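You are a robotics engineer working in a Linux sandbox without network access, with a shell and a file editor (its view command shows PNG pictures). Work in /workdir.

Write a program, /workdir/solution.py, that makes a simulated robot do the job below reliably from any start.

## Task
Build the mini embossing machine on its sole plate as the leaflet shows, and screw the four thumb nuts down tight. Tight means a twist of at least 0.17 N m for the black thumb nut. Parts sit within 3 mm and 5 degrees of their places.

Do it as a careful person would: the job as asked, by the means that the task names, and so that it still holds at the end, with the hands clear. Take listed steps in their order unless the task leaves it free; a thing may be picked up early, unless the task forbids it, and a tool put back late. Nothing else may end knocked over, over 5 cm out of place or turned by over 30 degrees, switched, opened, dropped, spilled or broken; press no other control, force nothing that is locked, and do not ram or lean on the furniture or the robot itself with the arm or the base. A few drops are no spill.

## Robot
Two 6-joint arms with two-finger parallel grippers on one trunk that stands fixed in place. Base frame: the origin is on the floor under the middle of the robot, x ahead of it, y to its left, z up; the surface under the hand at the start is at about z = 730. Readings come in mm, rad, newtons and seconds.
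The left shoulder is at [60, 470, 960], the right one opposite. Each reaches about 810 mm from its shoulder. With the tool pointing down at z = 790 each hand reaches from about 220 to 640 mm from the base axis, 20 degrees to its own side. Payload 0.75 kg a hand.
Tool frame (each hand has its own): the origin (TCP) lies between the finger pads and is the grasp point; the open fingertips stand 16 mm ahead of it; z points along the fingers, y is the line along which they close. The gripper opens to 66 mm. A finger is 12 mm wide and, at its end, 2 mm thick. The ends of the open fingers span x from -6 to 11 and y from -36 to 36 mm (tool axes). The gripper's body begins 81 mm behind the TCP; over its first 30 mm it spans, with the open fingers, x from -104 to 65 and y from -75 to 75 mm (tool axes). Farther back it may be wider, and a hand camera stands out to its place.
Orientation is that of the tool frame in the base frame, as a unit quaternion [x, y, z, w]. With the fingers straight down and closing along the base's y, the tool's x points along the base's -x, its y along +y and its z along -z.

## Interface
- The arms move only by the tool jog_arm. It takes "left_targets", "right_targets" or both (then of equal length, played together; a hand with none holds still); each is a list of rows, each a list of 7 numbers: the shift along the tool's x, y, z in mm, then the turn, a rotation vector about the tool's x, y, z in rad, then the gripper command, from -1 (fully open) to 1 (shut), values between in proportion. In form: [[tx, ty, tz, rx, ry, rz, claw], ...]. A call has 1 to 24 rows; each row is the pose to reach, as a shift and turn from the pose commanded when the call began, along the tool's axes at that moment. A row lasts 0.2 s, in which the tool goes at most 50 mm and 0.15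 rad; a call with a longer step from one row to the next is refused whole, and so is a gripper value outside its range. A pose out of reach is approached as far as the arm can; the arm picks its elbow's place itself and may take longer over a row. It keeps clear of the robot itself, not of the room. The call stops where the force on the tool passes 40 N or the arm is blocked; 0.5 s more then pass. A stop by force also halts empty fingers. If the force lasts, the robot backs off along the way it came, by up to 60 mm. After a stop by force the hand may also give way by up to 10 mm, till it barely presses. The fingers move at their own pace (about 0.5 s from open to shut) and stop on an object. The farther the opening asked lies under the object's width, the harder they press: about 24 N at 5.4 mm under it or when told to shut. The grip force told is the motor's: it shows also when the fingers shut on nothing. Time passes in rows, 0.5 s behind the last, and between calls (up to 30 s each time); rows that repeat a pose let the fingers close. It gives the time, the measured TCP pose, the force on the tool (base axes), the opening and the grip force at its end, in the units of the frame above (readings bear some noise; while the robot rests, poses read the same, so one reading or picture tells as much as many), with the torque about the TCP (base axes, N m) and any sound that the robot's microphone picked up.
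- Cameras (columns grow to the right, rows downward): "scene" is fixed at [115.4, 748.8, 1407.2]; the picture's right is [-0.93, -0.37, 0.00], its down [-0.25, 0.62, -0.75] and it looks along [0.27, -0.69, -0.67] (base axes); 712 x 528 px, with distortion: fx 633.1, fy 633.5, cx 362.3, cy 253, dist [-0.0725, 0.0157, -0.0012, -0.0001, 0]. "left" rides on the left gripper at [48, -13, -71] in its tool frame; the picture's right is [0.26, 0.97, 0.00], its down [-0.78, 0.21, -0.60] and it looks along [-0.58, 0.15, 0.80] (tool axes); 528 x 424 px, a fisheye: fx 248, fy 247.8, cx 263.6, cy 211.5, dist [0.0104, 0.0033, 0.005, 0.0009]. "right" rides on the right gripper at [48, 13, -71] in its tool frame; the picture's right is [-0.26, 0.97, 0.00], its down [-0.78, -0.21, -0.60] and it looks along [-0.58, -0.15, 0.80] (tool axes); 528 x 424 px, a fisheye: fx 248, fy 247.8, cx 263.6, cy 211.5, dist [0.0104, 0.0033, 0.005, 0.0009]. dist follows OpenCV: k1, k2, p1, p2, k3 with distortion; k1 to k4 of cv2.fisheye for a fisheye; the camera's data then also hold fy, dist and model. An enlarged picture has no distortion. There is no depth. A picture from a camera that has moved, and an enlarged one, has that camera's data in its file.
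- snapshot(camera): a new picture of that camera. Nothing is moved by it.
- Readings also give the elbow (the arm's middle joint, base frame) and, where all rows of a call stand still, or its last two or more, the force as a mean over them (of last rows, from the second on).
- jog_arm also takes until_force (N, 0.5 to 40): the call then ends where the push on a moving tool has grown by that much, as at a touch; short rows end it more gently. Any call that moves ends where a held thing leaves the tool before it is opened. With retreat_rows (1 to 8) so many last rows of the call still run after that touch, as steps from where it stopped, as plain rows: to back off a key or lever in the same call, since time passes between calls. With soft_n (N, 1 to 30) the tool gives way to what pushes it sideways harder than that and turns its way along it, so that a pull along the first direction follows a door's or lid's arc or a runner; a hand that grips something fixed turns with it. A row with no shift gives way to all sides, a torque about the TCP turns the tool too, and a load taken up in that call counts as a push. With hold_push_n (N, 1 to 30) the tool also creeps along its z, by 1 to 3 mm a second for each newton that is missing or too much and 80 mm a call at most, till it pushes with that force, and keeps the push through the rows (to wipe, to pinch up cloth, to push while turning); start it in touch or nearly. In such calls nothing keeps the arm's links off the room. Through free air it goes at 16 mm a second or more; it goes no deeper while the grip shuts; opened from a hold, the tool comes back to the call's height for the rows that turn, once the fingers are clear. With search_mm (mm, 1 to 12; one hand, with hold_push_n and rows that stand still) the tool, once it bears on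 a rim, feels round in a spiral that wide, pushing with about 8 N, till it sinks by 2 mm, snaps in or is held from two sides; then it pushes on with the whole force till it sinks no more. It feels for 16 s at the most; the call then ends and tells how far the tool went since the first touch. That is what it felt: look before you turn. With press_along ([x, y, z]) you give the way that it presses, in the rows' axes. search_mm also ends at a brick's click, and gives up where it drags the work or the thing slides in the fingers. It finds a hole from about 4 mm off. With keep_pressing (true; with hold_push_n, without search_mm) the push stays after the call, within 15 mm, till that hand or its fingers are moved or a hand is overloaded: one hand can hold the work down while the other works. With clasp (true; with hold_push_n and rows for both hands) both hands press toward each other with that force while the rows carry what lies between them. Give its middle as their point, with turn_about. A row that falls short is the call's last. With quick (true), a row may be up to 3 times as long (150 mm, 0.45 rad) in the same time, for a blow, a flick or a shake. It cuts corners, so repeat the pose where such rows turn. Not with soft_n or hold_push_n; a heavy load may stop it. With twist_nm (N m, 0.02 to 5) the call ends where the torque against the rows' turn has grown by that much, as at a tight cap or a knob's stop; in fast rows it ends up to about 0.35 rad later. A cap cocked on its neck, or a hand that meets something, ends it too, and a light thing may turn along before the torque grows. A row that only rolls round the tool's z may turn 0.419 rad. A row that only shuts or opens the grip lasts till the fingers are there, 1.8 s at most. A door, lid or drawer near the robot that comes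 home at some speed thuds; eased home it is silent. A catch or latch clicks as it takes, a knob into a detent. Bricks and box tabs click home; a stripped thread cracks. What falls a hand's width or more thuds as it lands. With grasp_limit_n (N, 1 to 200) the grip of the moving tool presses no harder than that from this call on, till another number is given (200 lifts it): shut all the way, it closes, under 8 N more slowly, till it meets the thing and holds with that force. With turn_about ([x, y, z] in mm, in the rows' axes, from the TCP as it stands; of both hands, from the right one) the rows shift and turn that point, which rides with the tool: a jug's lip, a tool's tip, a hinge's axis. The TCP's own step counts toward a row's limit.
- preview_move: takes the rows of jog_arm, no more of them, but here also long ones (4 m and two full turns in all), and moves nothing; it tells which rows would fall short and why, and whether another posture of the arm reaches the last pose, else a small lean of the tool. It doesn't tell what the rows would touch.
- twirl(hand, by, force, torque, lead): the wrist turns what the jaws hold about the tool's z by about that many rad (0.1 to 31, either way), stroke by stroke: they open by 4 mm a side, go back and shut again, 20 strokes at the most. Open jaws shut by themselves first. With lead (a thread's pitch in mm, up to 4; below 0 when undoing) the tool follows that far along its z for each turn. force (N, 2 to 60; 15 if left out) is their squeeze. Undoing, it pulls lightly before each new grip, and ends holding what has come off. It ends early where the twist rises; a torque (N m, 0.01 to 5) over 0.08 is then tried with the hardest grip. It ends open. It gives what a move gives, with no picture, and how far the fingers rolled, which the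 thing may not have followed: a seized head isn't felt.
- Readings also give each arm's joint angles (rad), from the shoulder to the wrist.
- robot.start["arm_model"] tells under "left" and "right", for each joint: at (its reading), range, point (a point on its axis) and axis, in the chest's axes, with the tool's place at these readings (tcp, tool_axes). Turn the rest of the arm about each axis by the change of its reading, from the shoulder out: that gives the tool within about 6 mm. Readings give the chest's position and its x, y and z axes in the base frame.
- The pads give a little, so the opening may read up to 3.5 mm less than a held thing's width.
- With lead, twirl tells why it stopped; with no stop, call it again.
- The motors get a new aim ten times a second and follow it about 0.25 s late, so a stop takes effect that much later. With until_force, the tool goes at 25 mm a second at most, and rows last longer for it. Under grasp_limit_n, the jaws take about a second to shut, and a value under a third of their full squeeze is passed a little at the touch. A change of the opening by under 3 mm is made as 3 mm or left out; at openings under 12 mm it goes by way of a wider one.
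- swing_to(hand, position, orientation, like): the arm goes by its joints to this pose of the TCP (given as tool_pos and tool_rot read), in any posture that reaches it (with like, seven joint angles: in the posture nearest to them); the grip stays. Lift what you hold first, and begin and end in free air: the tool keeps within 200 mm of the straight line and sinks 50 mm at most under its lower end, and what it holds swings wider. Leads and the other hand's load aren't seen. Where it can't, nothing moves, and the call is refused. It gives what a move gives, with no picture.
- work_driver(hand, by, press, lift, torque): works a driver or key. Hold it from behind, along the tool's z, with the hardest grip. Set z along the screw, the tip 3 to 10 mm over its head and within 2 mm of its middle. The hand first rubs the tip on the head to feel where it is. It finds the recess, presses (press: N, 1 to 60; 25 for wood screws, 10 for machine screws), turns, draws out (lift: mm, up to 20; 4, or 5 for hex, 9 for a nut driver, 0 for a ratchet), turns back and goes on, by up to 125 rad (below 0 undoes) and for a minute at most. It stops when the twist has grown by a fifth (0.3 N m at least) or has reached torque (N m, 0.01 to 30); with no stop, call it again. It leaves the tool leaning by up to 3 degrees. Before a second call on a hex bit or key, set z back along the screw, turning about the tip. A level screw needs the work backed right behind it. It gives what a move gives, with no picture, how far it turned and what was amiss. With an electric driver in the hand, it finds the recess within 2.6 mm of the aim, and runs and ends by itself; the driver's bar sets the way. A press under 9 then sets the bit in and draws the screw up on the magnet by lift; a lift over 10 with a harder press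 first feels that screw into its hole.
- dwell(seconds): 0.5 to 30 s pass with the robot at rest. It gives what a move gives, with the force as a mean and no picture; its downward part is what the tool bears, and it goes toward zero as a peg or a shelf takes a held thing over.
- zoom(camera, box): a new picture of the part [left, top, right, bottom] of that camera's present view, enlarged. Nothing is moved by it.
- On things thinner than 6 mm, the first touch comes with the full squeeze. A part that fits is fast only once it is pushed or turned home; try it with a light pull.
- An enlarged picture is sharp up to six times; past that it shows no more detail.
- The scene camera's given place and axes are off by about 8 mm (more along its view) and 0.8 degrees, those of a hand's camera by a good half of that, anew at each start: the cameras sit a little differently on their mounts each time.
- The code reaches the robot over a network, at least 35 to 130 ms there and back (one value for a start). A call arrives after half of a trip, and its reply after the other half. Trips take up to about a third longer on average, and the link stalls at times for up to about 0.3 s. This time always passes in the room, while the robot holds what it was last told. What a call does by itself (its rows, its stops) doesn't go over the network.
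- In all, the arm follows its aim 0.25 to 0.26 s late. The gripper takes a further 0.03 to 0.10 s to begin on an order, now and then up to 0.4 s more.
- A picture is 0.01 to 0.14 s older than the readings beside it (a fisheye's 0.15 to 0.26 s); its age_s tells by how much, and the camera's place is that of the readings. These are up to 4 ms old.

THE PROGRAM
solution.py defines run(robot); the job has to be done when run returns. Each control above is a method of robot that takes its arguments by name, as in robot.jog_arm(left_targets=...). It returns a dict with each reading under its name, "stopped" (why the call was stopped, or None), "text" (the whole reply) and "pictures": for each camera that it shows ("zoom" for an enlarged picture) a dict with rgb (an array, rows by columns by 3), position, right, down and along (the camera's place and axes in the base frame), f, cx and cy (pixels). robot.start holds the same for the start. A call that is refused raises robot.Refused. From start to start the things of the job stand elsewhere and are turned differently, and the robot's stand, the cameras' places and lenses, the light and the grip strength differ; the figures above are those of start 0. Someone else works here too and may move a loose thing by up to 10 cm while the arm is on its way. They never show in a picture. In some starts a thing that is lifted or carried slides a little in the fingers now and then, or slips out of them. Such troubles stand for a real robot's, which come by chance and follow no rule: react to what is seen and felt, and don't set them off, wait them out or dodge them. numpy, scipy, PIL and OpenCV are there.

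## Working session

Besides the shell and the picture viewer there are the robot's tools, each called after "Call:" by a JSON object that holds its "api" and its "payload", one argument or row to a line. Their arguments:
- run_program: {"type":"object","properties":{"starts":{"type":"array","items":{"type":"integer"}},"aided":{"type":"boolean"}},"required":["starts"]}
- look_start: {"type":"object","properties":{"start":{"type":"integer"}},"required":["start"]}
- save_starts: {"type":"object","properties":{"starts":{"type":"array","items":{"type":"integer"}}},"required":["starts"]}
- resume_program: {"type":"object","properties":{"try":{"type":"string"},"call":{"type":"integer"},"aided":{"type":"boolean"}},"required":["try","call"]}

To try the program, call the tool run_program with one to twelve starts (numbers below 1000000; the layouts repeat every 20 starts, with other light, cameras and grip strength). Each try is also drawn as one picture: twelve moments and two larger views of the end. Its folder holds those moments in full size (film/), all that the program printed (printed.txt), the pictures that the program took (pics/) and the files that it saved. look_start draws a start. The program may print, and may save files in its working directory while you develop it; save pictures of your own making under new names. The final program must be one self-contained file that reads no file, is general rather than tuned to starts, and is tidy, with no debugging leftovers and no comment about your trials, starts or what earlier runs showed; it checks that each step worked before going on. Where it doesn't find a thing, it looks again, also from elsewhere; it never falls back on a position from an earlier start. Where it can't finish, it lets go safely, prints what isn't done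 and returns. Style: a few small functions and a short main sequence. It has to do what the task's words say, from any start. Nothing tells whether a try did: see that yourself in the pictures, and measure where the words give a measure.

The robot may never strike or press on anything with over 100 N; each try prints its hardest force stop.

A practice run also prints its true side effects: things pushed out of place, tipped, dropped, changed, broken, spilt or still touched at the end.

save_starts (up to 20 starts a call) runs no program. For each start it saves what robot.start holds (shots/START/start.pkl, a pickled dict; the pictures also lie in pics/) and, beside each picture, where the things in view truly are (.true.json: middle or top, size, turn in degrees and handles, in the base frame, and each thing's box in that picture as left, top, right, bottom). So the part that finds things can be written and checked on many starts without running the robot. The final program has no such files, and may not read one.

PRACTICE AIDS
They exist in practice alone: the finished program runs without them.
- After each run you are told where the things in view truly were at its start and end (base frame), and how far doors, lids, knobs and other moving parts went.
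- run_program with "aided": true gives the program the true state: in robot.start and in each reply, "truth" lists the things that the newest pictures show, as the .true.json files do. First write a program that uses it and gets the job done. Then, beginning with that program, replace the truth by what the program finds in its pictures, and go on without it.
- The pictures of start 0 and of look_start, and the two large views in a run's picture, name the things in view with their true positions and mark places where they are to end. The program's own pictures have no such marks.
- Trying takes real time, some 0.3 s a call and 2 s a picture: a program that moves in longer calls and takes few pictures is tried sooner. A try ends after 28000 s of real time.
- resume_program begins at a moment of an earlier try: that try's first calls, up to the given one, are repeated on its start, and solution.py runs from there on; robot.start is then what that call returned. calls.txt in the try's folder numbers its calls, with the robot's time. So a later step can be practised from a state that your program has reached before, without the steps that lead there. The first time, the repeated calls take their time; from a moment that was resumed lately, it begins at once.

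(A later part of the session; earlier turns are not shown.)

View /workdir/tmp/m.png

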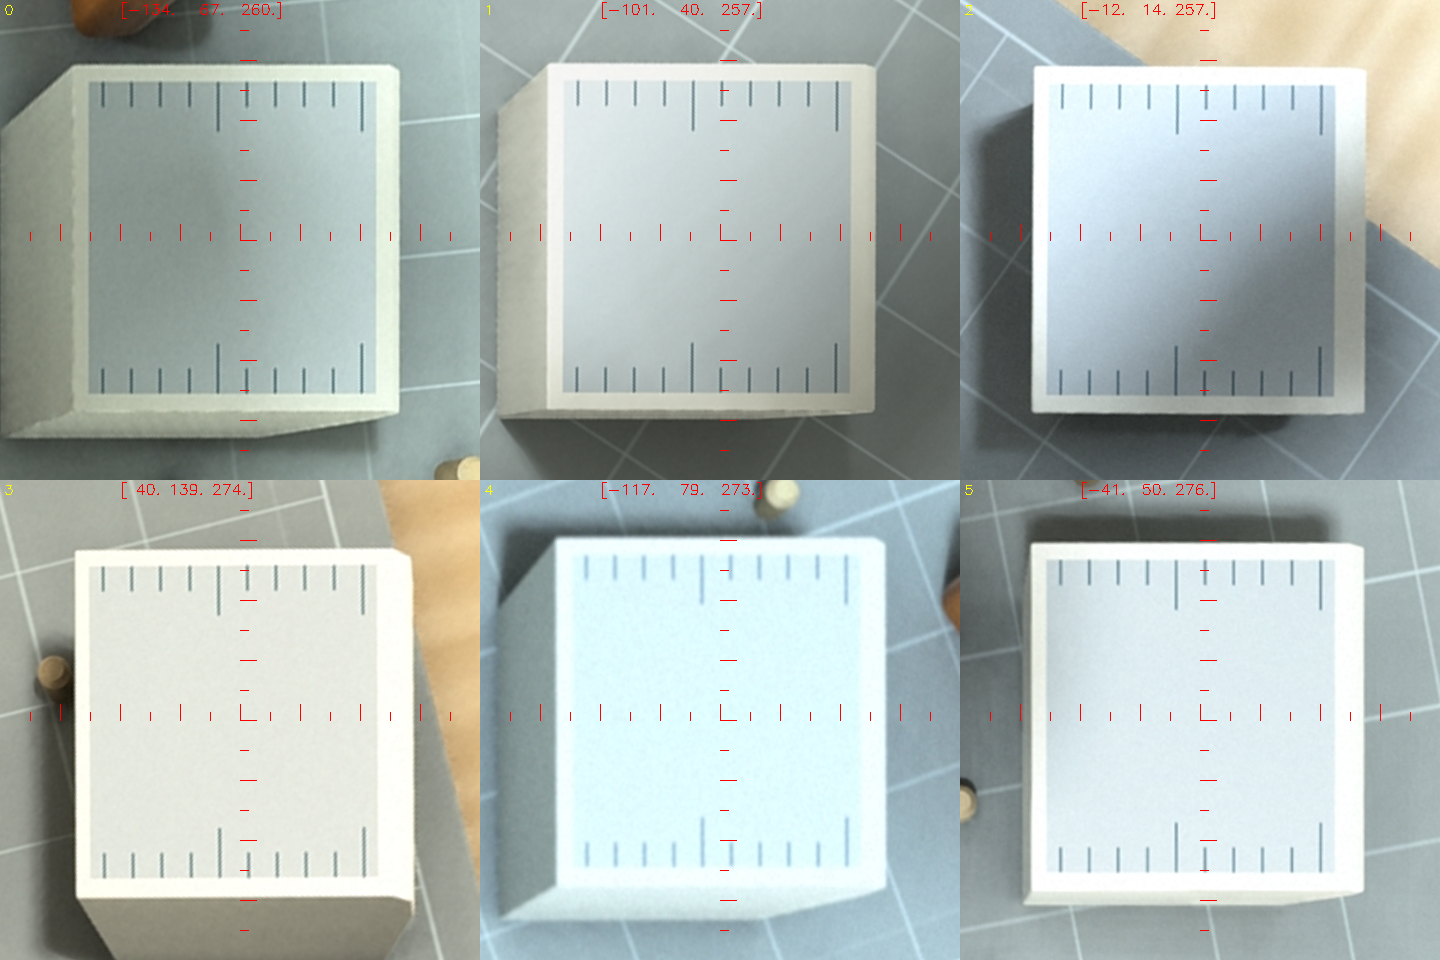

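```bash
cd /workdir && ls && wc -l src/*.py && cat src/a_geometry.py src/b_shapes.py
```

```text
__pycache__
core0.py
dev.py
exphelp.py
explib.py
machine.py
pics
runs
shots
solution.py
src
start0
t1.py
t10.py
t11.py
t12.py
t13.py
t14.py
t2.py
t20.py
t21.py
t22.py
t23.py
t24.py
t25.py
t26.py
t27.py
t28.py
t29.py
t3.py
t30.py
t31.py
t4.py
t5.py
t6.py
t7.py
t8.py
t9.py
tmp
tools_montage.py
vis0.py
   76 src/a_geometry.py
  149 src/b_shapes.py
  142 src/c_pictures.py
  234 src/d_arm.py
   56 src/e_finding.py
  134 src/f_fitting.py
  791 total
"""Builds the mini embossing machine with two soft arms and their hand cameras.

Lengths are in mm. The world frame has its origin on the mat, under the middle of the sole plate,
and its axes along the mat's grid. Each arm calibrates itself against that grid. Parts are found
by fitting their edges to pictures, and every move of a part is planned from a set of grasps.
"""
import collections
import functools
import itertools

import cv2
import numpy as np
from numpy.linalg import inv, norm
from scipy.optimize import least_squares
from scipy.spatial import ConvexHull
from scipy.spatial.transform import Rotation

X, Y, Z = np.eye(3)


class Trouble(Exception):
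    """A step did not work."""


# ---------------------------------------------------------------- geometry

def pose(shift=(0, 0, 0), turn=(0, 0, 0)):
    """4 x 4 poses from shifts and rotation vectors; both may be stacks."""
    shift, turn = np.broadcast_arrays(np.asarray(shift, float), np.asarray(turn, float))
    out = np.zeros(shift.shape[:-1] + (4, 4))
    out[..., :3, :3] = Rotation.from_rotvec(turn.reshape(-1, 3).copy()).as_matrix().reshape(turn.shape + (3,))
    out[..., :3, 3], out[..., 3, 3] = shift, 1
    return out


def spin(axis, degrees):
    return pose(turn=np.radians(degrees)[..., None] * axis)


def vector(poses):
    """Shift and rotation vector of poses, as six numbers each."""
    turn = Rotation.from_matrix(poses[..., :3, :3].reshape(-1, 3, 3)).as_rotvec()
    return np.concatenate([poses[..., :3, 3], turn.reshape(poses.shape[:-2] + (3,))], -1)


def apply(poses, points):
    return points @ poses[..., :3, :3].swapaxes(-1, -2) + (poses[..., None, :3, 3] if poses.ndim > 2 else poses[:3, 3])


def combos(*stacks):
    """All products of one pose from each stack."""
    out = np.eye(4)[None]
    for stack in stacks:
        out = (out[:, None] @ np.reshape(stack, (-1, 4, 4))).reshape(-1, 4, 4)
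    return out


def unit(v):
    return v / (norm(v, axis=-1, keepdims=True) + 1e-12)


def lattice(*axes):
    return np.array(list(itertools.product(*axes)), float)


def gap(a, b):
    """Distance (mm) and angle (degrees) between poses."""
    step = vector(inv(a) @ b)
    return norm(step[..., :3], axis=-1), np.degrees(norm(step[..., 3:], axis=-1))


def line(start, end):
    """Closely spaced poses on the straight way between two poses."""
    step = vector(inv(start) @ end)
    steps = np.linspace(0, step, int(max(norm(step[:3]) / 2, norm(step[3:]) / .01)) + 2)[1:]
    return start @ pose(steps[:, :3], steps[:, 3:])


# ---------------------------------------------------------------- the parts

def ring(radius, count=24):
    angles = (np.arange(count) + .5) * 2 * np.pi / count
    return radius * np.c_[np.cos(angles), np.sin(angles)]


def rounded(length, width, radius):
    corners = ring(radius, 16)
    return corners + np.sign(corners) * [length / 2 - radius, width / 2 - radius]


def prism(outline, low, high, axis=2):
    return np.vstack([np.insert(np.asarray(outline, float), axis, end, axis=1) for end in (low, high)])


def circle(radius, centre, normal):
    points = np.insert(ring(radius, 16), 2, 0, axis=1) + centre
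    return np.vstack([points, points[:1]]), normal


class Shape:
    """Convex solids, with outlines and thin dark ticks on their faces, cut into short edges that a picture can show."""

    def __init__(self, solids, marks=(), ticks=()):
        self.corners, self.planes, pieces, skin = np.vstack(solids), [], [], []
        for points in solids:
            hull = ConvexHull(points)
            normals = hull.equations[:, :3]
            self.planes.append(np.unique(hull.equations.round(3), axis=0))
            for face, corners in enumerate(hull.simplices):
                a, b, c = points[corners]
                shares = lattice(*(np.linspace(0, 1, int(norm(end - a) / 2.5) + 2) for end in (b, c)))
                skin.append(a + shares[shares.sum(1) < 1.001] @ [b - a, c - a])
                for k, other in enumerate(hull.neighbors[face]):
                    if other > face and normals[face] @ normals[other] < .9995:
                        pieces += self.cut(*points[np.delete(corners, k)], normals[face], normals[other])
        for points, normal in marks:
                pieces += self.cut(a, b, normal, normal)
        self.thin = np.arange(len(pieces) + len(ticks)) >= len(pieces)
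        pieces += [(middle, 4 * Y, Z, Z) for middle in ticks]
        self.middle = (self.corners.min(0) + self.corners.max(0)) / 2
        self.middles, self.steps, self.side_a, self.side_b = np.array(pieces).transpose(1, 0, 2)
        fold = (self.side_a * self.side_b).sum(1)
        self.drawn = fold > .9999
        self.sharp = (fold < .8) | self.drawn
        skin = np.vstack([self.corners, self.middles, *skin])
        self.skin = skin[np.unique(np.round(skin / 4), axis=0, return_index=True)[1]]

    @staticmethod
    def cut(a, b, side_a, side_b):
        count = int(norm(b - a) / 4) + 1
        return [(a + (b - a) * (k + .5) / count, (b - a) / count, side_a, side_b) for k in range(count)]

    def hides(self, eye, points, grow=-.3):
        """Which points the shape, grown by so much, hides from the eye."""
        hidden = np.zeros(len(points), bool)
        for planes in self.planes:
            slope = (points - eye) @ planes[:, :3].T + 1e-9
            share = (grow - planes[:, 3] - planes[:, :3] @ eye) / slope
            hidden |= np.where(slope < 0, share, 0).max(1) < np.where(slope > 0, share, 1).min(1).clip(max=1)
        return hidden

    def edges(self, eye):
        """Indices of the edge pieces that show from the eye."""
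        sight = self.middles - eye
        a, b = (self.side_a * sight).sum(1) < 0, (self.side_b * sight).sum(1) < 0
        index = np.nonzero((a != b) | (self.sharp & a))[0]
        return index[~self.hides(eye, self.middles[index])]


TIP = np.array([2, 0, 16])
GRID = 25
BOARD = np.array([[-185, -370], [135, 370]])
TABLE = -17
ROD_TOP = 110
RODS = lattice((-28, 28), (-46, 46), (0,))
BRACKETS = [lattice(sx * np.array(xs), sy * np.array(ys), (0, 7)) for sx in (-1, 1) for sy in (-1, 1)
            for xs, ys in (((73.5, 80.5), (36.5, 63.5)), ((53.5, 80.5), (56.5, 63.5)))]
PLATE = Shape([prism(rounded(146, 112, 6), 0, 10), *BRACKETS, *(prism(ring(3, 12), 10, ROD_TOP) + rod for rod in RODS),
               *(prism(ring(3, 12), 10, 17) + pin for pin in lattice((-48, 48), (-18, 18), (0,)))])


def ground(points):
    """The height of the mat or the table under points."""
    return np.where(((points[..., :2] > BOARD[0]) & (points[..., :2] < BOARD[1])).all(-1), 0., TABLE)


def pinches(axis, width, spots, depth=5):
    """Grasps that close along an axis of the part, at these spots, from all round: tool poses and widths."""
    facing = spin(Z, -90) if axis[0] else spin(X, 90) if axis[2] else np.eye(4)
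    tools = combos(pose(spots), facing, spin(Y, np.arange(0, 360, 7.5)), spin(Z, np.array([0, 180])), pose(depth * Z - TIP))
    return tools, np.full(len(tools), width)


class Kind:
    """A kind of part: its shape and colour, the turns that leave it the same, the ways it can lie, and its grasps."""

    def __init__(self, name, count, shape, colour, same, lying, grasps, holder=None):
        self.name, self.count, self.shape, self.colour, self.same = name, count, shape, colour, same
        turns = np.array([spin(axis, degrees) for axis, degrees in lying])
        self.rests = pose(-apply(turns, shape.corners)[..., 2].min(1)[:, None] * Z
                          - apply(turns, shape.middle[None])[:, 0] * [1, 1, 0]) @ turns
        self.found_in = self.rests if holder is None else np.vstack([[pose(holder * Z)], self.rests])
        self.grasps, self.widths = map(np.concatenate, zip(*grasps))


def block(name, height, grooves):
    marks = [circle(4, (x, 0, z), Z if z else -Z) for x in (-28, 28) for z in (0, height)]
    for z in grooves:
        up, angles = (Z if z else -Z), np.linspace(0, np.pi, 7)[:, None]
        arc = 4.5 * (np.cos(angles) * X - np.sin(angles) * up) + z * Z
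        marks += [(arc + 7 * side, side) for side in (Y, -Y)] + [(end + 7 * np.array([Y, -Y]), up) for end in arc[[0, -1]]]
    along = (-26, -13, 0, 13, 26)
    return Kind(f'{name} bearing block', 2, Shape([prism(rounded(76, 14, 4), 0, height)], marks), name,
                combos(HALF_TURN, [np.eye(4), pose(height * Z, np.pi * X)][:len(grooves)]),
                [(X, 0), (X, 90), (Y, 90), (X, 180)][:5 - len(grooves)],
                [pinches(Y, 14, lattice(along, (0,), sorted({6, height / 2, height - 6, height - 11}))),
                 pinches(Z, height, lattice((-16, 16, -28, 28), (0,), (height / 2,)), 3)])


HALF_TURN = spin(Z, np.array([0, 180]))
ROLLER = np.vstack([prism(ring(10.8), -36, 36, 1), prism(ring(9.8), -37, 37, 1)]), prism(ring(4.1, 12), -53.7, 53.7, 1)
CRANK = (prism(np.vstack([ring(7.6, 16), ring(7.6, 16) - [0, 36.5]]), -62.3, -56.5, 1),
         prism(ring(6.5, 12) - [0, 36.5], -86, -62.3, 1))
ROLLER_GRASPS = pinches(X, 22, lattice((0,), (-12, 0, 12), (0,)), 7)
TEAL, CREAM, ORANGE = block('teal', 20, [20]), block('cream', 42, [0, 42]), block('orange', 24, [0])
PLAIN = Kind('plain roller', 1, Shape(ROLLER), 'steel', combos(HALF_TURN, spin(Y, np.arange(0, 360, 10))), [(X, 0)],
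             [ROLLER_GRASPS], holder=21.8)
CRANKED = Kind('roller with crank', 1, Shape(ROLLER + CRANK), 'steel', np.eye(4)[None], [(Y, 83), (Y, -83)],
               [(spin(Y, roll) @ ROLLER_GRASPS[0], ROLLER_GRASPS[1]) for roll in range(-90, 90, 10)], holder=50)
BED_SHAPE = Shape([prism([(-29, 0), (21, 0), (29, 23), (29, 27.4), (26, 30), (-29, 30)], -28, 28, 1)],
                  [(lattice((-26.1, 23.4), (-25.2, 25.2), (30,))[[0, 1, 3, 2, 0]], Z)],
                  [*lattice(range(-24, 22, 5), (-22, 22), (30,)), *lattice((-4, 21), (-18, 18), (30,))])
BED = Kind('feed bed', 2, BED_SHAPE, 'cream', np.eye(4)[None], [(X, 0), (X, 180), (X, 90), (X, -90), (Y, -90)],
           [pinches(Y, 56, lattice((-15, 0, 15), (0,), (9, 16, 23))), pinches(X, 58, lattice((0,), (-14, 0, 14), (25,)), 3),
            pinches(Z, 30, lattice((-15, 0, 12), (-15, 0, 15), (15,)))])
HOOD_SHAPE = Shape([prism(lattice((-38, 38), (-53, 53)), 0, 6), prism(rounded(12, 38, 4), 6, 24)],
                   [circle(3.9, rod + 6 * Z, Z) for rod in RODS])
HOOD = Kind('hood', 1, HOOD_SHAPE, 'teal', HALF_TURN, [(X, 0)], [pinches(X, 12, lattice((0,), (-9, 0, 9), (15, 18)))], holder=8.2)
NUT_SHAPE = Shape([prism(ring(6.6, 16), 0, 9),
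                   np.vstack([prism(ring(11.6, 16), 10.5, 20.3), prism(ring(11.3, 16), 21, 21), prism(ring(6.6, 16), 8, 8)])],
                  [circle(3.3, (0, 0, 21), Z), circle(3.3, (0, 0, 0), -Z)])
NUT = Kind('thumb nut', 4, NUT_SHAPE, 'black', spin(Z, np.arange(0, 360, 15)), [(X, 0), (X, 180), (X, 90), (X, 62)],
           [pinches(Y, 23, [[0, 0, 15.5]])])
KINDS = TEAL, ORANGE, HOOD, BED, CREAM, CRANKED, PLAIN, NUT
```

```bash
cd /workdir && cat src/c_pictures.py src/d_arm.py
```

```text
# ---------------------------------------------------------------- pictures

class Picture:
    """A hand camera's picture, with the camera's pose in the world."""

    def __init__(self, data, camera):
        self.rgb, self.camera, self.blockers = np.asarray(data['rgb']), camera, []
        self.tones = blur(np.sqrt(self.rgb + np.float32(8)), .8)
        self.focal = np.array([data['f'], data.get('fy', data['f'])])
        self.centre = np.array([data['cx'], data['cy']])
        self.fisheye = np.r_[1, data['dist']][::-1] if data.get('model') == 'fisheye' else None

    def project(self, points):
        local = apply(inv(self.camera), points)
        if self.fisheye is None:
            return local[..., :2] / np.maximum(local[..., 2:], 1e-3) * self.focal + self.centre
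        angle = np.arctan2(norm(local[..., :2], axis=-1, keepdims=True), local[..., 2:])
        return unit(local[..., :2]) * angle * np.polyval(self.fisheye, angle ** 2) * self.focal + self.centre

    def rays(self, pixels):
        """Directions in the camera's frame."""
        flat = (pixels - self.centre) / self.focal
        angle = radius = norm(flat, axis=-1, keepdims=True)
        if self.fisheye is None:
            angle = np.arctan(radius)
        else:
            for _ in range(5):
                angle = radius / np.polyval(self.fisheye, angle ** 2)
        return np.concatenate([unit(flat) * np.sin(angle), np.cos(angle)], -1)

    def on_level(self, pixels, height):
        """The world points at that height which the pixels show."""
        rays, eye = self.rays(pixels) @ self.camera[:3, :3].T, self.camera[:3, 3]
        return eye + rays * (height - eye[2]) / np.minimum(rays[..., 2:], -1e-3)

    def grey(self):
        """The colour of the mat, from the greyish pixels where it should be."""
        pixels = lattice(*(np.arange(4, size, 8) for size in self.rgb.shape[1::-1]))
        colours = self.rgb[tuple(pixels.astype(int).T[::-1])].astype(float)
        mat = (ground(self.on_level(pixels, 0)) == 0) & (np.ptp(colours, axis=1) < .25 * colours.max(1)) & (colours.max(1) > 75)
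        return np.median(colours[mat], axis=0) if mat.sum() > 50 else np.full(3, np.median(colours))

    def shows(self, points):
        """Which points lie in the picture and aren't hidden by the fingers or other known things."""
        pixels = self.project(points)
        good = ((pixels >= 4) & (pixels < np.array(self.rgb.shape[1::-1]) - 5)).all(-1)
        for shape, place in self.blockers:
            back = inv(place)
            good[good] = ~shape.hides(apply(back, self.camera[:3, 3]), apply(back, points[good]), grow=.7)
        return good


def blur(image, sigma):
    return cv2.GaussianBlur(image, (0, 0), sigma)


def slope(image, dx, dy):
    return cv2.Sobel(image, cv2.CV_32F, dx, dy, ksize=3, scale=(dx + dy) / 8)


def grid_lines(picture):
    """Points on thin bright lines over grey, and the lines' directions there."""
    rgb = picture.rgb.astype(np.float32)
    grey = blur(np.log(rgb.mean(2) + 25), 1.1)
    gx, gy, xx, yy, xy = (slope(grey, *order) for order in ((1, 0), (0, 1), (2, 0), (0, 2), (1, 1)))
    weight = np.clip(np.hypot((xx - yy) / 2, xy) - (xx + yy) / 2, 0, .02) ** 2 / (np.hypot(yy - xx, 2 * xy) + 1e-9)
    angle = np.arctan2(blur(-2 * xy * weight, 2.5), blur((yy - xx) * weight, 2.5)) / 2
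    nx, ny = np.cos(angle), np.sin(angle)
    curve = xx * nx * nx + 2 * xy * nx * ny + yy * ny * ny
    offset = -(gx * nx + gy * ny) / np.minimum(curve, -1e-6)
    colour, smooth = blur(rgb, 2), blur(grey, 2.5)
    good = ((curve < -.003) & (abs(offset) * np.maximum(abs(nx), abs(ny)) < .5) & (colour.mean(2) > 45)
            & (colour[..., 0] < 1.2 * colour[..., 2]) & (colour[..., 0] > .7 * colour[..., 2])
            & (np.hypot(slope(smooth, 1, 0), slope(smooth, 0, 1)) < .015))
    _, labels, stats, _ = cv2.connectedComponentsWithStats(good.astype(np.uint8))
    good &= (stats[:, cv2.CC_STAT_AREA] >= 6)[labels]
    normals = np.c_[nx[good], ny[good]]
    return np.argwhere(good)[:, ::-1] + offset[good][:, None] * normals, normals[:, ::-1] * [1, -1]


def wrap(value, period=GRID):
    return (value + period / 2) % period - period / 2


def rough_camera(camera, rays, planes):
    """Turns the camera till the lines run along x or y, then shifts it till they fall on the grid."""
    turn, each = camera[:3, :3], np.arange(len(rays))
    for scale in (.15, .12, .1, .07, .05, .04, .03, .03):
        normals, sight = planes @ turn.T, rays @ turn.T
        errors = normals[:, :2] / np.sqrt(1 - sight[:, :2] ** 2)
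        along = abs(errors).argmin(1)
        weight = 1 / (1 + (errors[each, along] / scale) ** 2) ** 2
        jacobian = np.cross(normals, np.eye(3)[along]) / np.sqrt(1 - sight[each, along, None] ** 2)
        step = np.linalg.solve(jacobian.T * weight @ jacobian + 2 * np.eye(3), jacobian.T * weight @ errors[each, along])
        turn = pose(turn=-step)[:3, :3] @ turn
    heights, best = camera[2, 3] + np.arange(-35, 35, 1.), (-1, camera)
    for tilt in pose(turn=lattice((-.03, 0, .03), (-.03, 0, .03), (0,)))[:, :3, :3]:
        sight = rays @ (tilt @ turn).T
        waves = np.exp(-2j * np.pi / GRID * np.outer(heights, sight[each, 1 - along] / sight[:, 2]).astype(np.float32))
        sums = waves @ ((weight * sight[:, 2] ** 4)[:, None] * np.eye(2)[1 - along])
        k = abs(sums).sum(1).argmax()
        if abs(sums[k]).sum() > best[0]:
            found = pose([*camera[:2, 3] + wrap(-np.angle(sums[k]) * GRID / 2 / np.pi - camera[:2, 3]), heights[k]])
            found[:3, :3] = tilt @ turn
            best = abs(sums[k]).sum(), found
    return best[1]


def fit_grid(picture, rough):
    """Corrects the picture's camera pose by the mat's grid. Tells how many line points agree."""
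    pixels, directions = grid_lines(picture)
    reach = 60 if rough else 3
    spots = picture.on_level(pixels, 0)
    keep = (norm(spots - picture.camera[:3, 3], axis=1) < 2.2 * picture.camera[2, 3]) & (
        (spots[:, :2] > BOARD[0] + 10 - reach) & (spots[:, :2] < BOARD[1] - 10 + reach)).all(1)
    if keep.sum() < 60:
        return 0
    rays = picture.rays(pixels[keep])
    planes = unit(np.cross(rays, picture.rays(pixels[keep] + directions[keep])))
    camera = rough_camera(picture.camera, rays, planes) if rough else picture.camera
    skew = (planes @ camera[:3, :3].T)[:, :2]
    axis, straight = np.eye(3)[abs(skew).argmax(1)], abs(skew).min(1) < .2
    prior, moved = np.diag(1 / np.repeat((10, .1) if rough else (1, .004), 3) ** 2), np.zeros(6)
    for scale in (5, 4, 3, 2, 1.5, 1.2, .8, .5, .5, .5)[0 if rough else 2:]:
        sight = rays @ camera[:3, :3].T
        length = camera[2, 3] / -sight[:, 2:]
        across = axis - Z * (axis * sight).sum(1, keepdims=True) / sight[:, 2:]
        zoom = picture.focal[0] / (length * norm(across, axis=1, keepdims=True))
        errors = wrap(((camera[:3, 3] + sight * length) * axis).sum(1)) * zoom[:, 0]
        jacobian = np.c_[across, np.cross(sight * length, across)] * zoom
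        weight = straight / (1 + (errors / scale) ** 2) ** 2
        step = -np.linalg.solve(jacobian.T * weight @ jacobian + prior, jacobian.T * weight @ errors + prior @ moved)
        moved += step
        camera = pose(camera[:3, 3] + step[:3], step[3:]) @ pose(-camera[:3, 3]) @ camera
    agree = int((weight > .25).sum())
    if agree < max(60, .45 * straight.sum()):
        return 0
    picture.camera = camera
    return agree


# ---------------------------------------------------------------- the arms

UPPER_ARM, FOREARM, HAND = 305.9, 300, 200
LIMITS = np.array([[-2.9, .18, .27, -2.95, .3, -2.95], [2.9, 2.6, 2.6, 2.95, 2.1, 2.95]])
PLAY = np.array([3, 20, 6, 2.5, 4, 3.5]) / 1000
OPEN = 66
SAFE_HEIGHT = 138
HAND_BOXES = np.array([[[-21, -76, -103], [21, 76, -76]], [[-34, -45, -230], [34, 45, -96]],
                       [[36, -32, -130], [73, 32, -64]], [[0, -32, -140], [73, 32, -94]],
                       [[-111, -26, -140], [0, 26, -97]]], np.float32)
# Spread of the calibration's numbers: shoulder place and tilt, joint offsets, camera mount.
SPREAD = np.r_[100, 100, 8, .005, .005, .02, .012, .012, .04, .04, .04, 4, 4, 7, .008, .008, .008]


def forward(joints):
    """Tool poses, from the shoulder, for azimuth, elevation, elbow bend and the wrist's roll, pitch and roll."""
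    out = np.eye(4)
    for k, (axis, length) in enumerate(zip((Z, -Y, Y, X, Y, X), (0, UPPER_ARM, FOREARM, 0, HAND, 0))):
        out = out @ pose(turn=joints[..., k, None] * axis) @ pose(length * X)
    return out @ spin(Y, 90)


def inverse(tools):
    x, y, z, place = (tools[..., :3, k] for k in range(4))
    wrist = place - HAND * z
    azimuth = np.arctan2(wrist[..., 1], wrist[..., 0])
    bend = np.arccos(np.clip(((wrist ** 2).sum(-1) - UPPER_ARM ** 2 - FOREARM ** 2) / (2 * UPPER_ARM * FOREARM), -1, 1))
    elevation = (np.arctan2(wrist[..., 2], norm(wrist[..., :2], axis=-1))
                 + np.arctan2(FOREARM * np.sin(bend), UPPER_ARM + FOREARM * np.cos(bend)))
    rise = elevation - bend
    fore = np.stack([np.cos(rise) * np.cos(azimuth), np.cos(rise) * np.sin(azimuth), np.sin(rise)], -1)
    side = np.stack([-np.sin(azimuth), np.cos(azimuth), 0 * azimuth], -1)
    return np.stack([azimuth, elevation, bend, np.arctan2((z * side).sum(-1), (z * np.cross(side, fore)).sum(-1)),
                     np.arccos(np.clip((z * fore).sum(-1), -1, 1)),
                     np.arctan2((y * fore).sum(-1), -(x * fore).sum(-1))], -1)


def finger(opening, sign, length=70):
    """Corners of a finger, in the tool's frame."""
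    return np.array([[TIP[0] + x * (4.5 + .35 * back), sign * (opening / 2 + y), TIP[2] - back]
                     for back in (0, length) for x in (-1, 1) for y in (.115 * back, min(2 + .49 * back, 28.5))])


FINGERS = {sign: Shape([finger(0, sign)]) for sign in (-1, 1)}


def hand_corners(opening):
    return np.vstack([finger(opening, -1), finger(opening, 1), *(lattice(*box.T) for box in HAND_BOXES)])


class Arm:
    """One arm with its camera. It takes and gives true poses in the world."""

    def __init__(self, robot, side):
        self.robot, self.side, start = robot, side, robot.start
        self.shoulder = np.add(start['chest position'], start['arm_model'][side]['point'][1])
        self.expected = np.r_[self.shoulder - (450, 0, 730 - TABLE), np.zeros(14)]
        self.errors, self.local, self.fixes = self.expected.copy(), np.eye(4), []
        self.opening, self.load, self.play = OPEN, np.zeros((0, 3)), np.zeros(6)
        self.update(start)
        data = start['pictures'][side]
        camera = pose(data['position'] - self.shoulder,
                      Rotation.from_matrix(np.array([data['right'], data['down'], data['along']]).T).as_rotvec())
        self.given_mount = inv(self.read) @ camera
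        self.lens = Picture(data, self.camera)

    def update(self, reply):
        def reading(name):
            return np.array(reply[f'{self.side}_{name}'], float)
        self.read = pose(reading('tool_pos') - self.shoulder, Rotation.from_quat(reading('tool_rot')).as_rotvec())
        self.joints, self.width = inverse(self.read), float(reading('width'))
        self.force, self.moment, self.stopped = reading('wrist_force'), reading('moment'), reply['stopped']

    def model(self, joints, errors):
        return pose(errors[:3], [*errors[3:5], 0]) @ forward(joints + errors[5:11])

    def mount(self, errors):
        return self.given_mount @ pose(errors[11:14], errors[14:])

    @property
    def tool(self):
        return self.local @ self.model(self.joints, self.errors)

    @property
    def camera(self):
        return self.tool @ self.mount(self.errors)

    def solve(self, tools):
        """The joint readings at which the tool truly stands at these poses."""
        return inverse(inv(self.local @ pose(self.errors[:3], [*self.errors[3:5], 0])) @ tools) - self.errors[5:11]

    def slack(self, tools):
        """How far (rad) these poses are inside the joints' limits."""
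        joints = self.solve(tools)
        return np.minimum(joints - LIMITS[0], LIMITS[1] - joints).min(-1)

    def calibrate(self, afresh=False):
        """Fits the arm's errors to all camera poses that the grid gave. The first of them tells which cell is which."""
        joints, seen = map(np.array, zip(*self.fixes))

        def misfit(errors, spread):
            cameras = self.model(joints, errors) @ self.mount(errors)
            shift = seen[:, :3, 3] - cameras[:, :3, 3]
            shift[1:, :2] = wrap(shift[1:, :2])
            shift[1:, :2] /= spread
            return np.r_[shift.ravel() / .5, vector(inv(cameras) @ seen)[:, 3:].ravel() / .0025,
                         (errors - self.expected) / SPREAD]
        for spread in (1e3, 10, 3, 1) if afresh else (1,):
            self.errors = least_squares(misfit, self.errors, x_scale=SPREAD, args=(spread,), max_nfev=25 if afresh else 4,
                                        loss='soft_l1' if spread > 10 else 'cauchy', f_scale=2).x

    def picture(self, data):
        picture = Picture(data, self.camera)
        picture.blockers = [(shape, self.tool @ pose(sign * self.width / 2 * Y)) for sign, shape in FINGERS.items()]
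        return picture

    def snapshot(self):
        return self.picture(self.robot.snapshot(camera=self.side)['pictures'][self.side])

    def look(self):
        """Takes a picture and lets the grid in it correct where the arm believes it is."""
        picture = self.snapshot()
        if fit_grid(picture, rough=False) or fit_grid(picture, rough=True):
            if gap(picture.camera, self.camera)[0] < 6:
                self.fixes.append((self.joints, picture.camera))
                self.calibrate()
                self.local = picture.camera @ inv(self.model(self.joints, self.errors) @ self.mount(self.errors))
        picture.camera = self.lens.camera = self.camera
        return picture

    def zoom(self, point, span):
        """An enlarged picture of so many mm around a point."""
        self.lens.camera = self.camera
        half = np.clip(self.lens.focal[0] * span / 2 / norm(point - self.camera[:3, 3]), 36, 170)
        middle = np.clip(self.lens.project(point), half, np.array(self.lens.rgb.shape[1::-1]) - half)
        box = [int(v) for v in np.r_[middle, middle].round() + int(half) * np.array([-1, -1, 1, 1])]
        return self.picture(self.robot.zoom(camera=self.side, box=box)['pictures']['zoom'])

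    def jog(self, rows, **options):
        claw = 1 - 2 * self.opening / OPEN
        targets = [[*map(float, row), float(claw)] for row in rows]
        self.update(self.robot.jog_arm(**{f'{self.side}_targets': targets}, **options))

    def follow(self, path, pace=40, **options):
        """Drives through closely spaced joint readings, at most so many mm a row. False if it was stopped.
        The command runs ahead of each joint by the play that the joint's friction leaves."""
        band = PLAY * [1, .3 + norm(self.read[:2, 3] - HAND * self.read[:2, 2]) / 750, 1, 1, 1, 1]
        plays = [self.play]
        for step in np.diff(path, axis=0, prepend=[self.joints]):
            plays.append(np.clip(plays[-1] + step * band / .002, -.8 * band, .8 * band))
        aim, ahead = forward(self.joints + self.play), forward(path + plays[1:])
        for _ in range(20):
            steps, rows = vector(inv(aim) @ ahead), [np.zeros(6)]
            while len(steps) and len(rows) < 24 and norm(rows[-1][3:]) < 2.7:
                sizes = np.maximum(norm((steps - rows[-1])[:, :3], axis=1) / pace, norm((steps - rows[-1])[:, 3:], axis=1) / .14)
                count = np.r_[sizes > 1, True].argmax()
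                rows.append(steps[count - 1] if count else rows[-1] + (steps[0] - rows[-1]) / sizes[0])
                steps, ahead = steps[count:], ahead[count:]
            self.jog(rows[1:] + rows[-1:], **options)
            aim = aim @ pose(rows[-1][:3], rows[-1][3:])
            if self.stopped or not len(ahead):
                break
        self.play = np.clip(inverse(aim) - self.joints, -band, band) * (not self.stopped)
        return not self.stopped

    def move(self, tool, **options):
        """A straight move."""
        return self.follow(self.solve(line(self.tool, tool)), **options)

    def settle(self, tool, within=.6, tries=5):
        """Corrects the pose till the soft joints have brought the tool there."""
        for _ in range(tries):
            distance, angle = gap(self.tool, tool)
            if max(distance, angle * .7) < within or not self.move(tool, pace=25):
                break
        return not self.stopped

    def lowest(self, tools):
        return apply(tools, np.vstack([hand_corners(OPEN), self.load]))[..., 2].min(-1)

    def raised(self, tool):
        """The pose lifted over everything on the table, and drawn in where the arm needs that."""
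        lifted = pose(Z * max(SAFE_HEIGHT - self.lowest(tool), 0)) @ tool
        inward = unit((self.errors[:3] - tool[:3, 3] + HAND * tool[:3, 2]) * [1, 1, 0])
        choices = pose(np.arange(0, 100, 5)[:, None] * inward) @ lifted
        return choices[(self.solve(choices)[:, 2] > LIMITS[0, 2]).argmax()]

    def travel(self, tool):
        """Goes up, over and down to a pose."""
        start, end = self.raised(self.tool), self.raised(tool)
        shares = np.linspace(0, 1, 300)[:, None]
        for hump in np.arange(0, .8, .04):
            over = self.solve(start) * (1 - shares) + self.solve(end) * shares
            over[:, 1:3] += hump * np.sin(np.pi * shares) ** .7 * [1, .6]
            if self.lowest(self.model(over[::6], self.errors)).min() > SAFE_HEIGHT - 6:
                break
        path = np.vstack([self.solve(line(self.tool, start)), over])
        if not (self.follow(path) and (gap(end, tool)[0] < 1 or self.move(tool, pace=30))):
            raise Trouble(f'the {self.side} arm met something on its way')

    def grip(self, opening, **options):
        self.opening = opening
        self.jog(np.zeros((2, 6)), **options)

    def viewpoints(self, point, distance):
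        """Poses in reach from which the camera sees a point from above, clear of the fingers, and their slants."""
        ray = self.lens.rays(self.lens.centre - [0, 55])
        aimed = pose(turn=np.cross(ray, Z) / norm(ray[:2]) * np.arccos(ray[2])) @ inv(self.mount(self.errors))
        slants = np.radians(np.vstack([[0, 0], ring(12, 8), ring(24, 8), ring(36, 12)]))
        tools = combos(pose(point, np.c_[slants, 0 * slants[:, 0]]), spin(Z, np.arange(0, 360, 20)),
                       pose(distance * Z, np.pi * X) @ aimed)
        good = (self.slack(tools) > .12) & (self.lowest(tools) > SAFE_HEIGHT - 10)
        return tools[good], np.repeat(norm(slants, axis=1), 18)[good]

    def view(self, point, distance=260, unlike=()):
        """Goes to see a point: steeply and with little travel, or else as unlike some earlier joint readings as may be."""
        for farther in (0, 30, 60):
            tools, slants = self.viewpoints(np.asarray(point, float), distance + farther)
            if len(tools):
                joints = self.solve(tools)
                cost = 6 * slants + abs(joints - self.joints).max(1)
                for earlier in unlike:
                    cost += 8 * np.exp(-norm((joints - earlier) * [0, 0, 0, 1.5, 1.5, .7], axis=1))
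                self.travel(tools[cost.argmin()])
                return True
        return False

    def park(self):
        sign = np.sign(self.shoulder[1])
        home = np.array([-.3 * sign, 1.3, 1.5, 0, 1.2, np.clip(self.joints[5], -2.5, 2.5)])
        if abs(self.joints - home).max() > .15:
            self.travel(self.model(home, self.errors))
```

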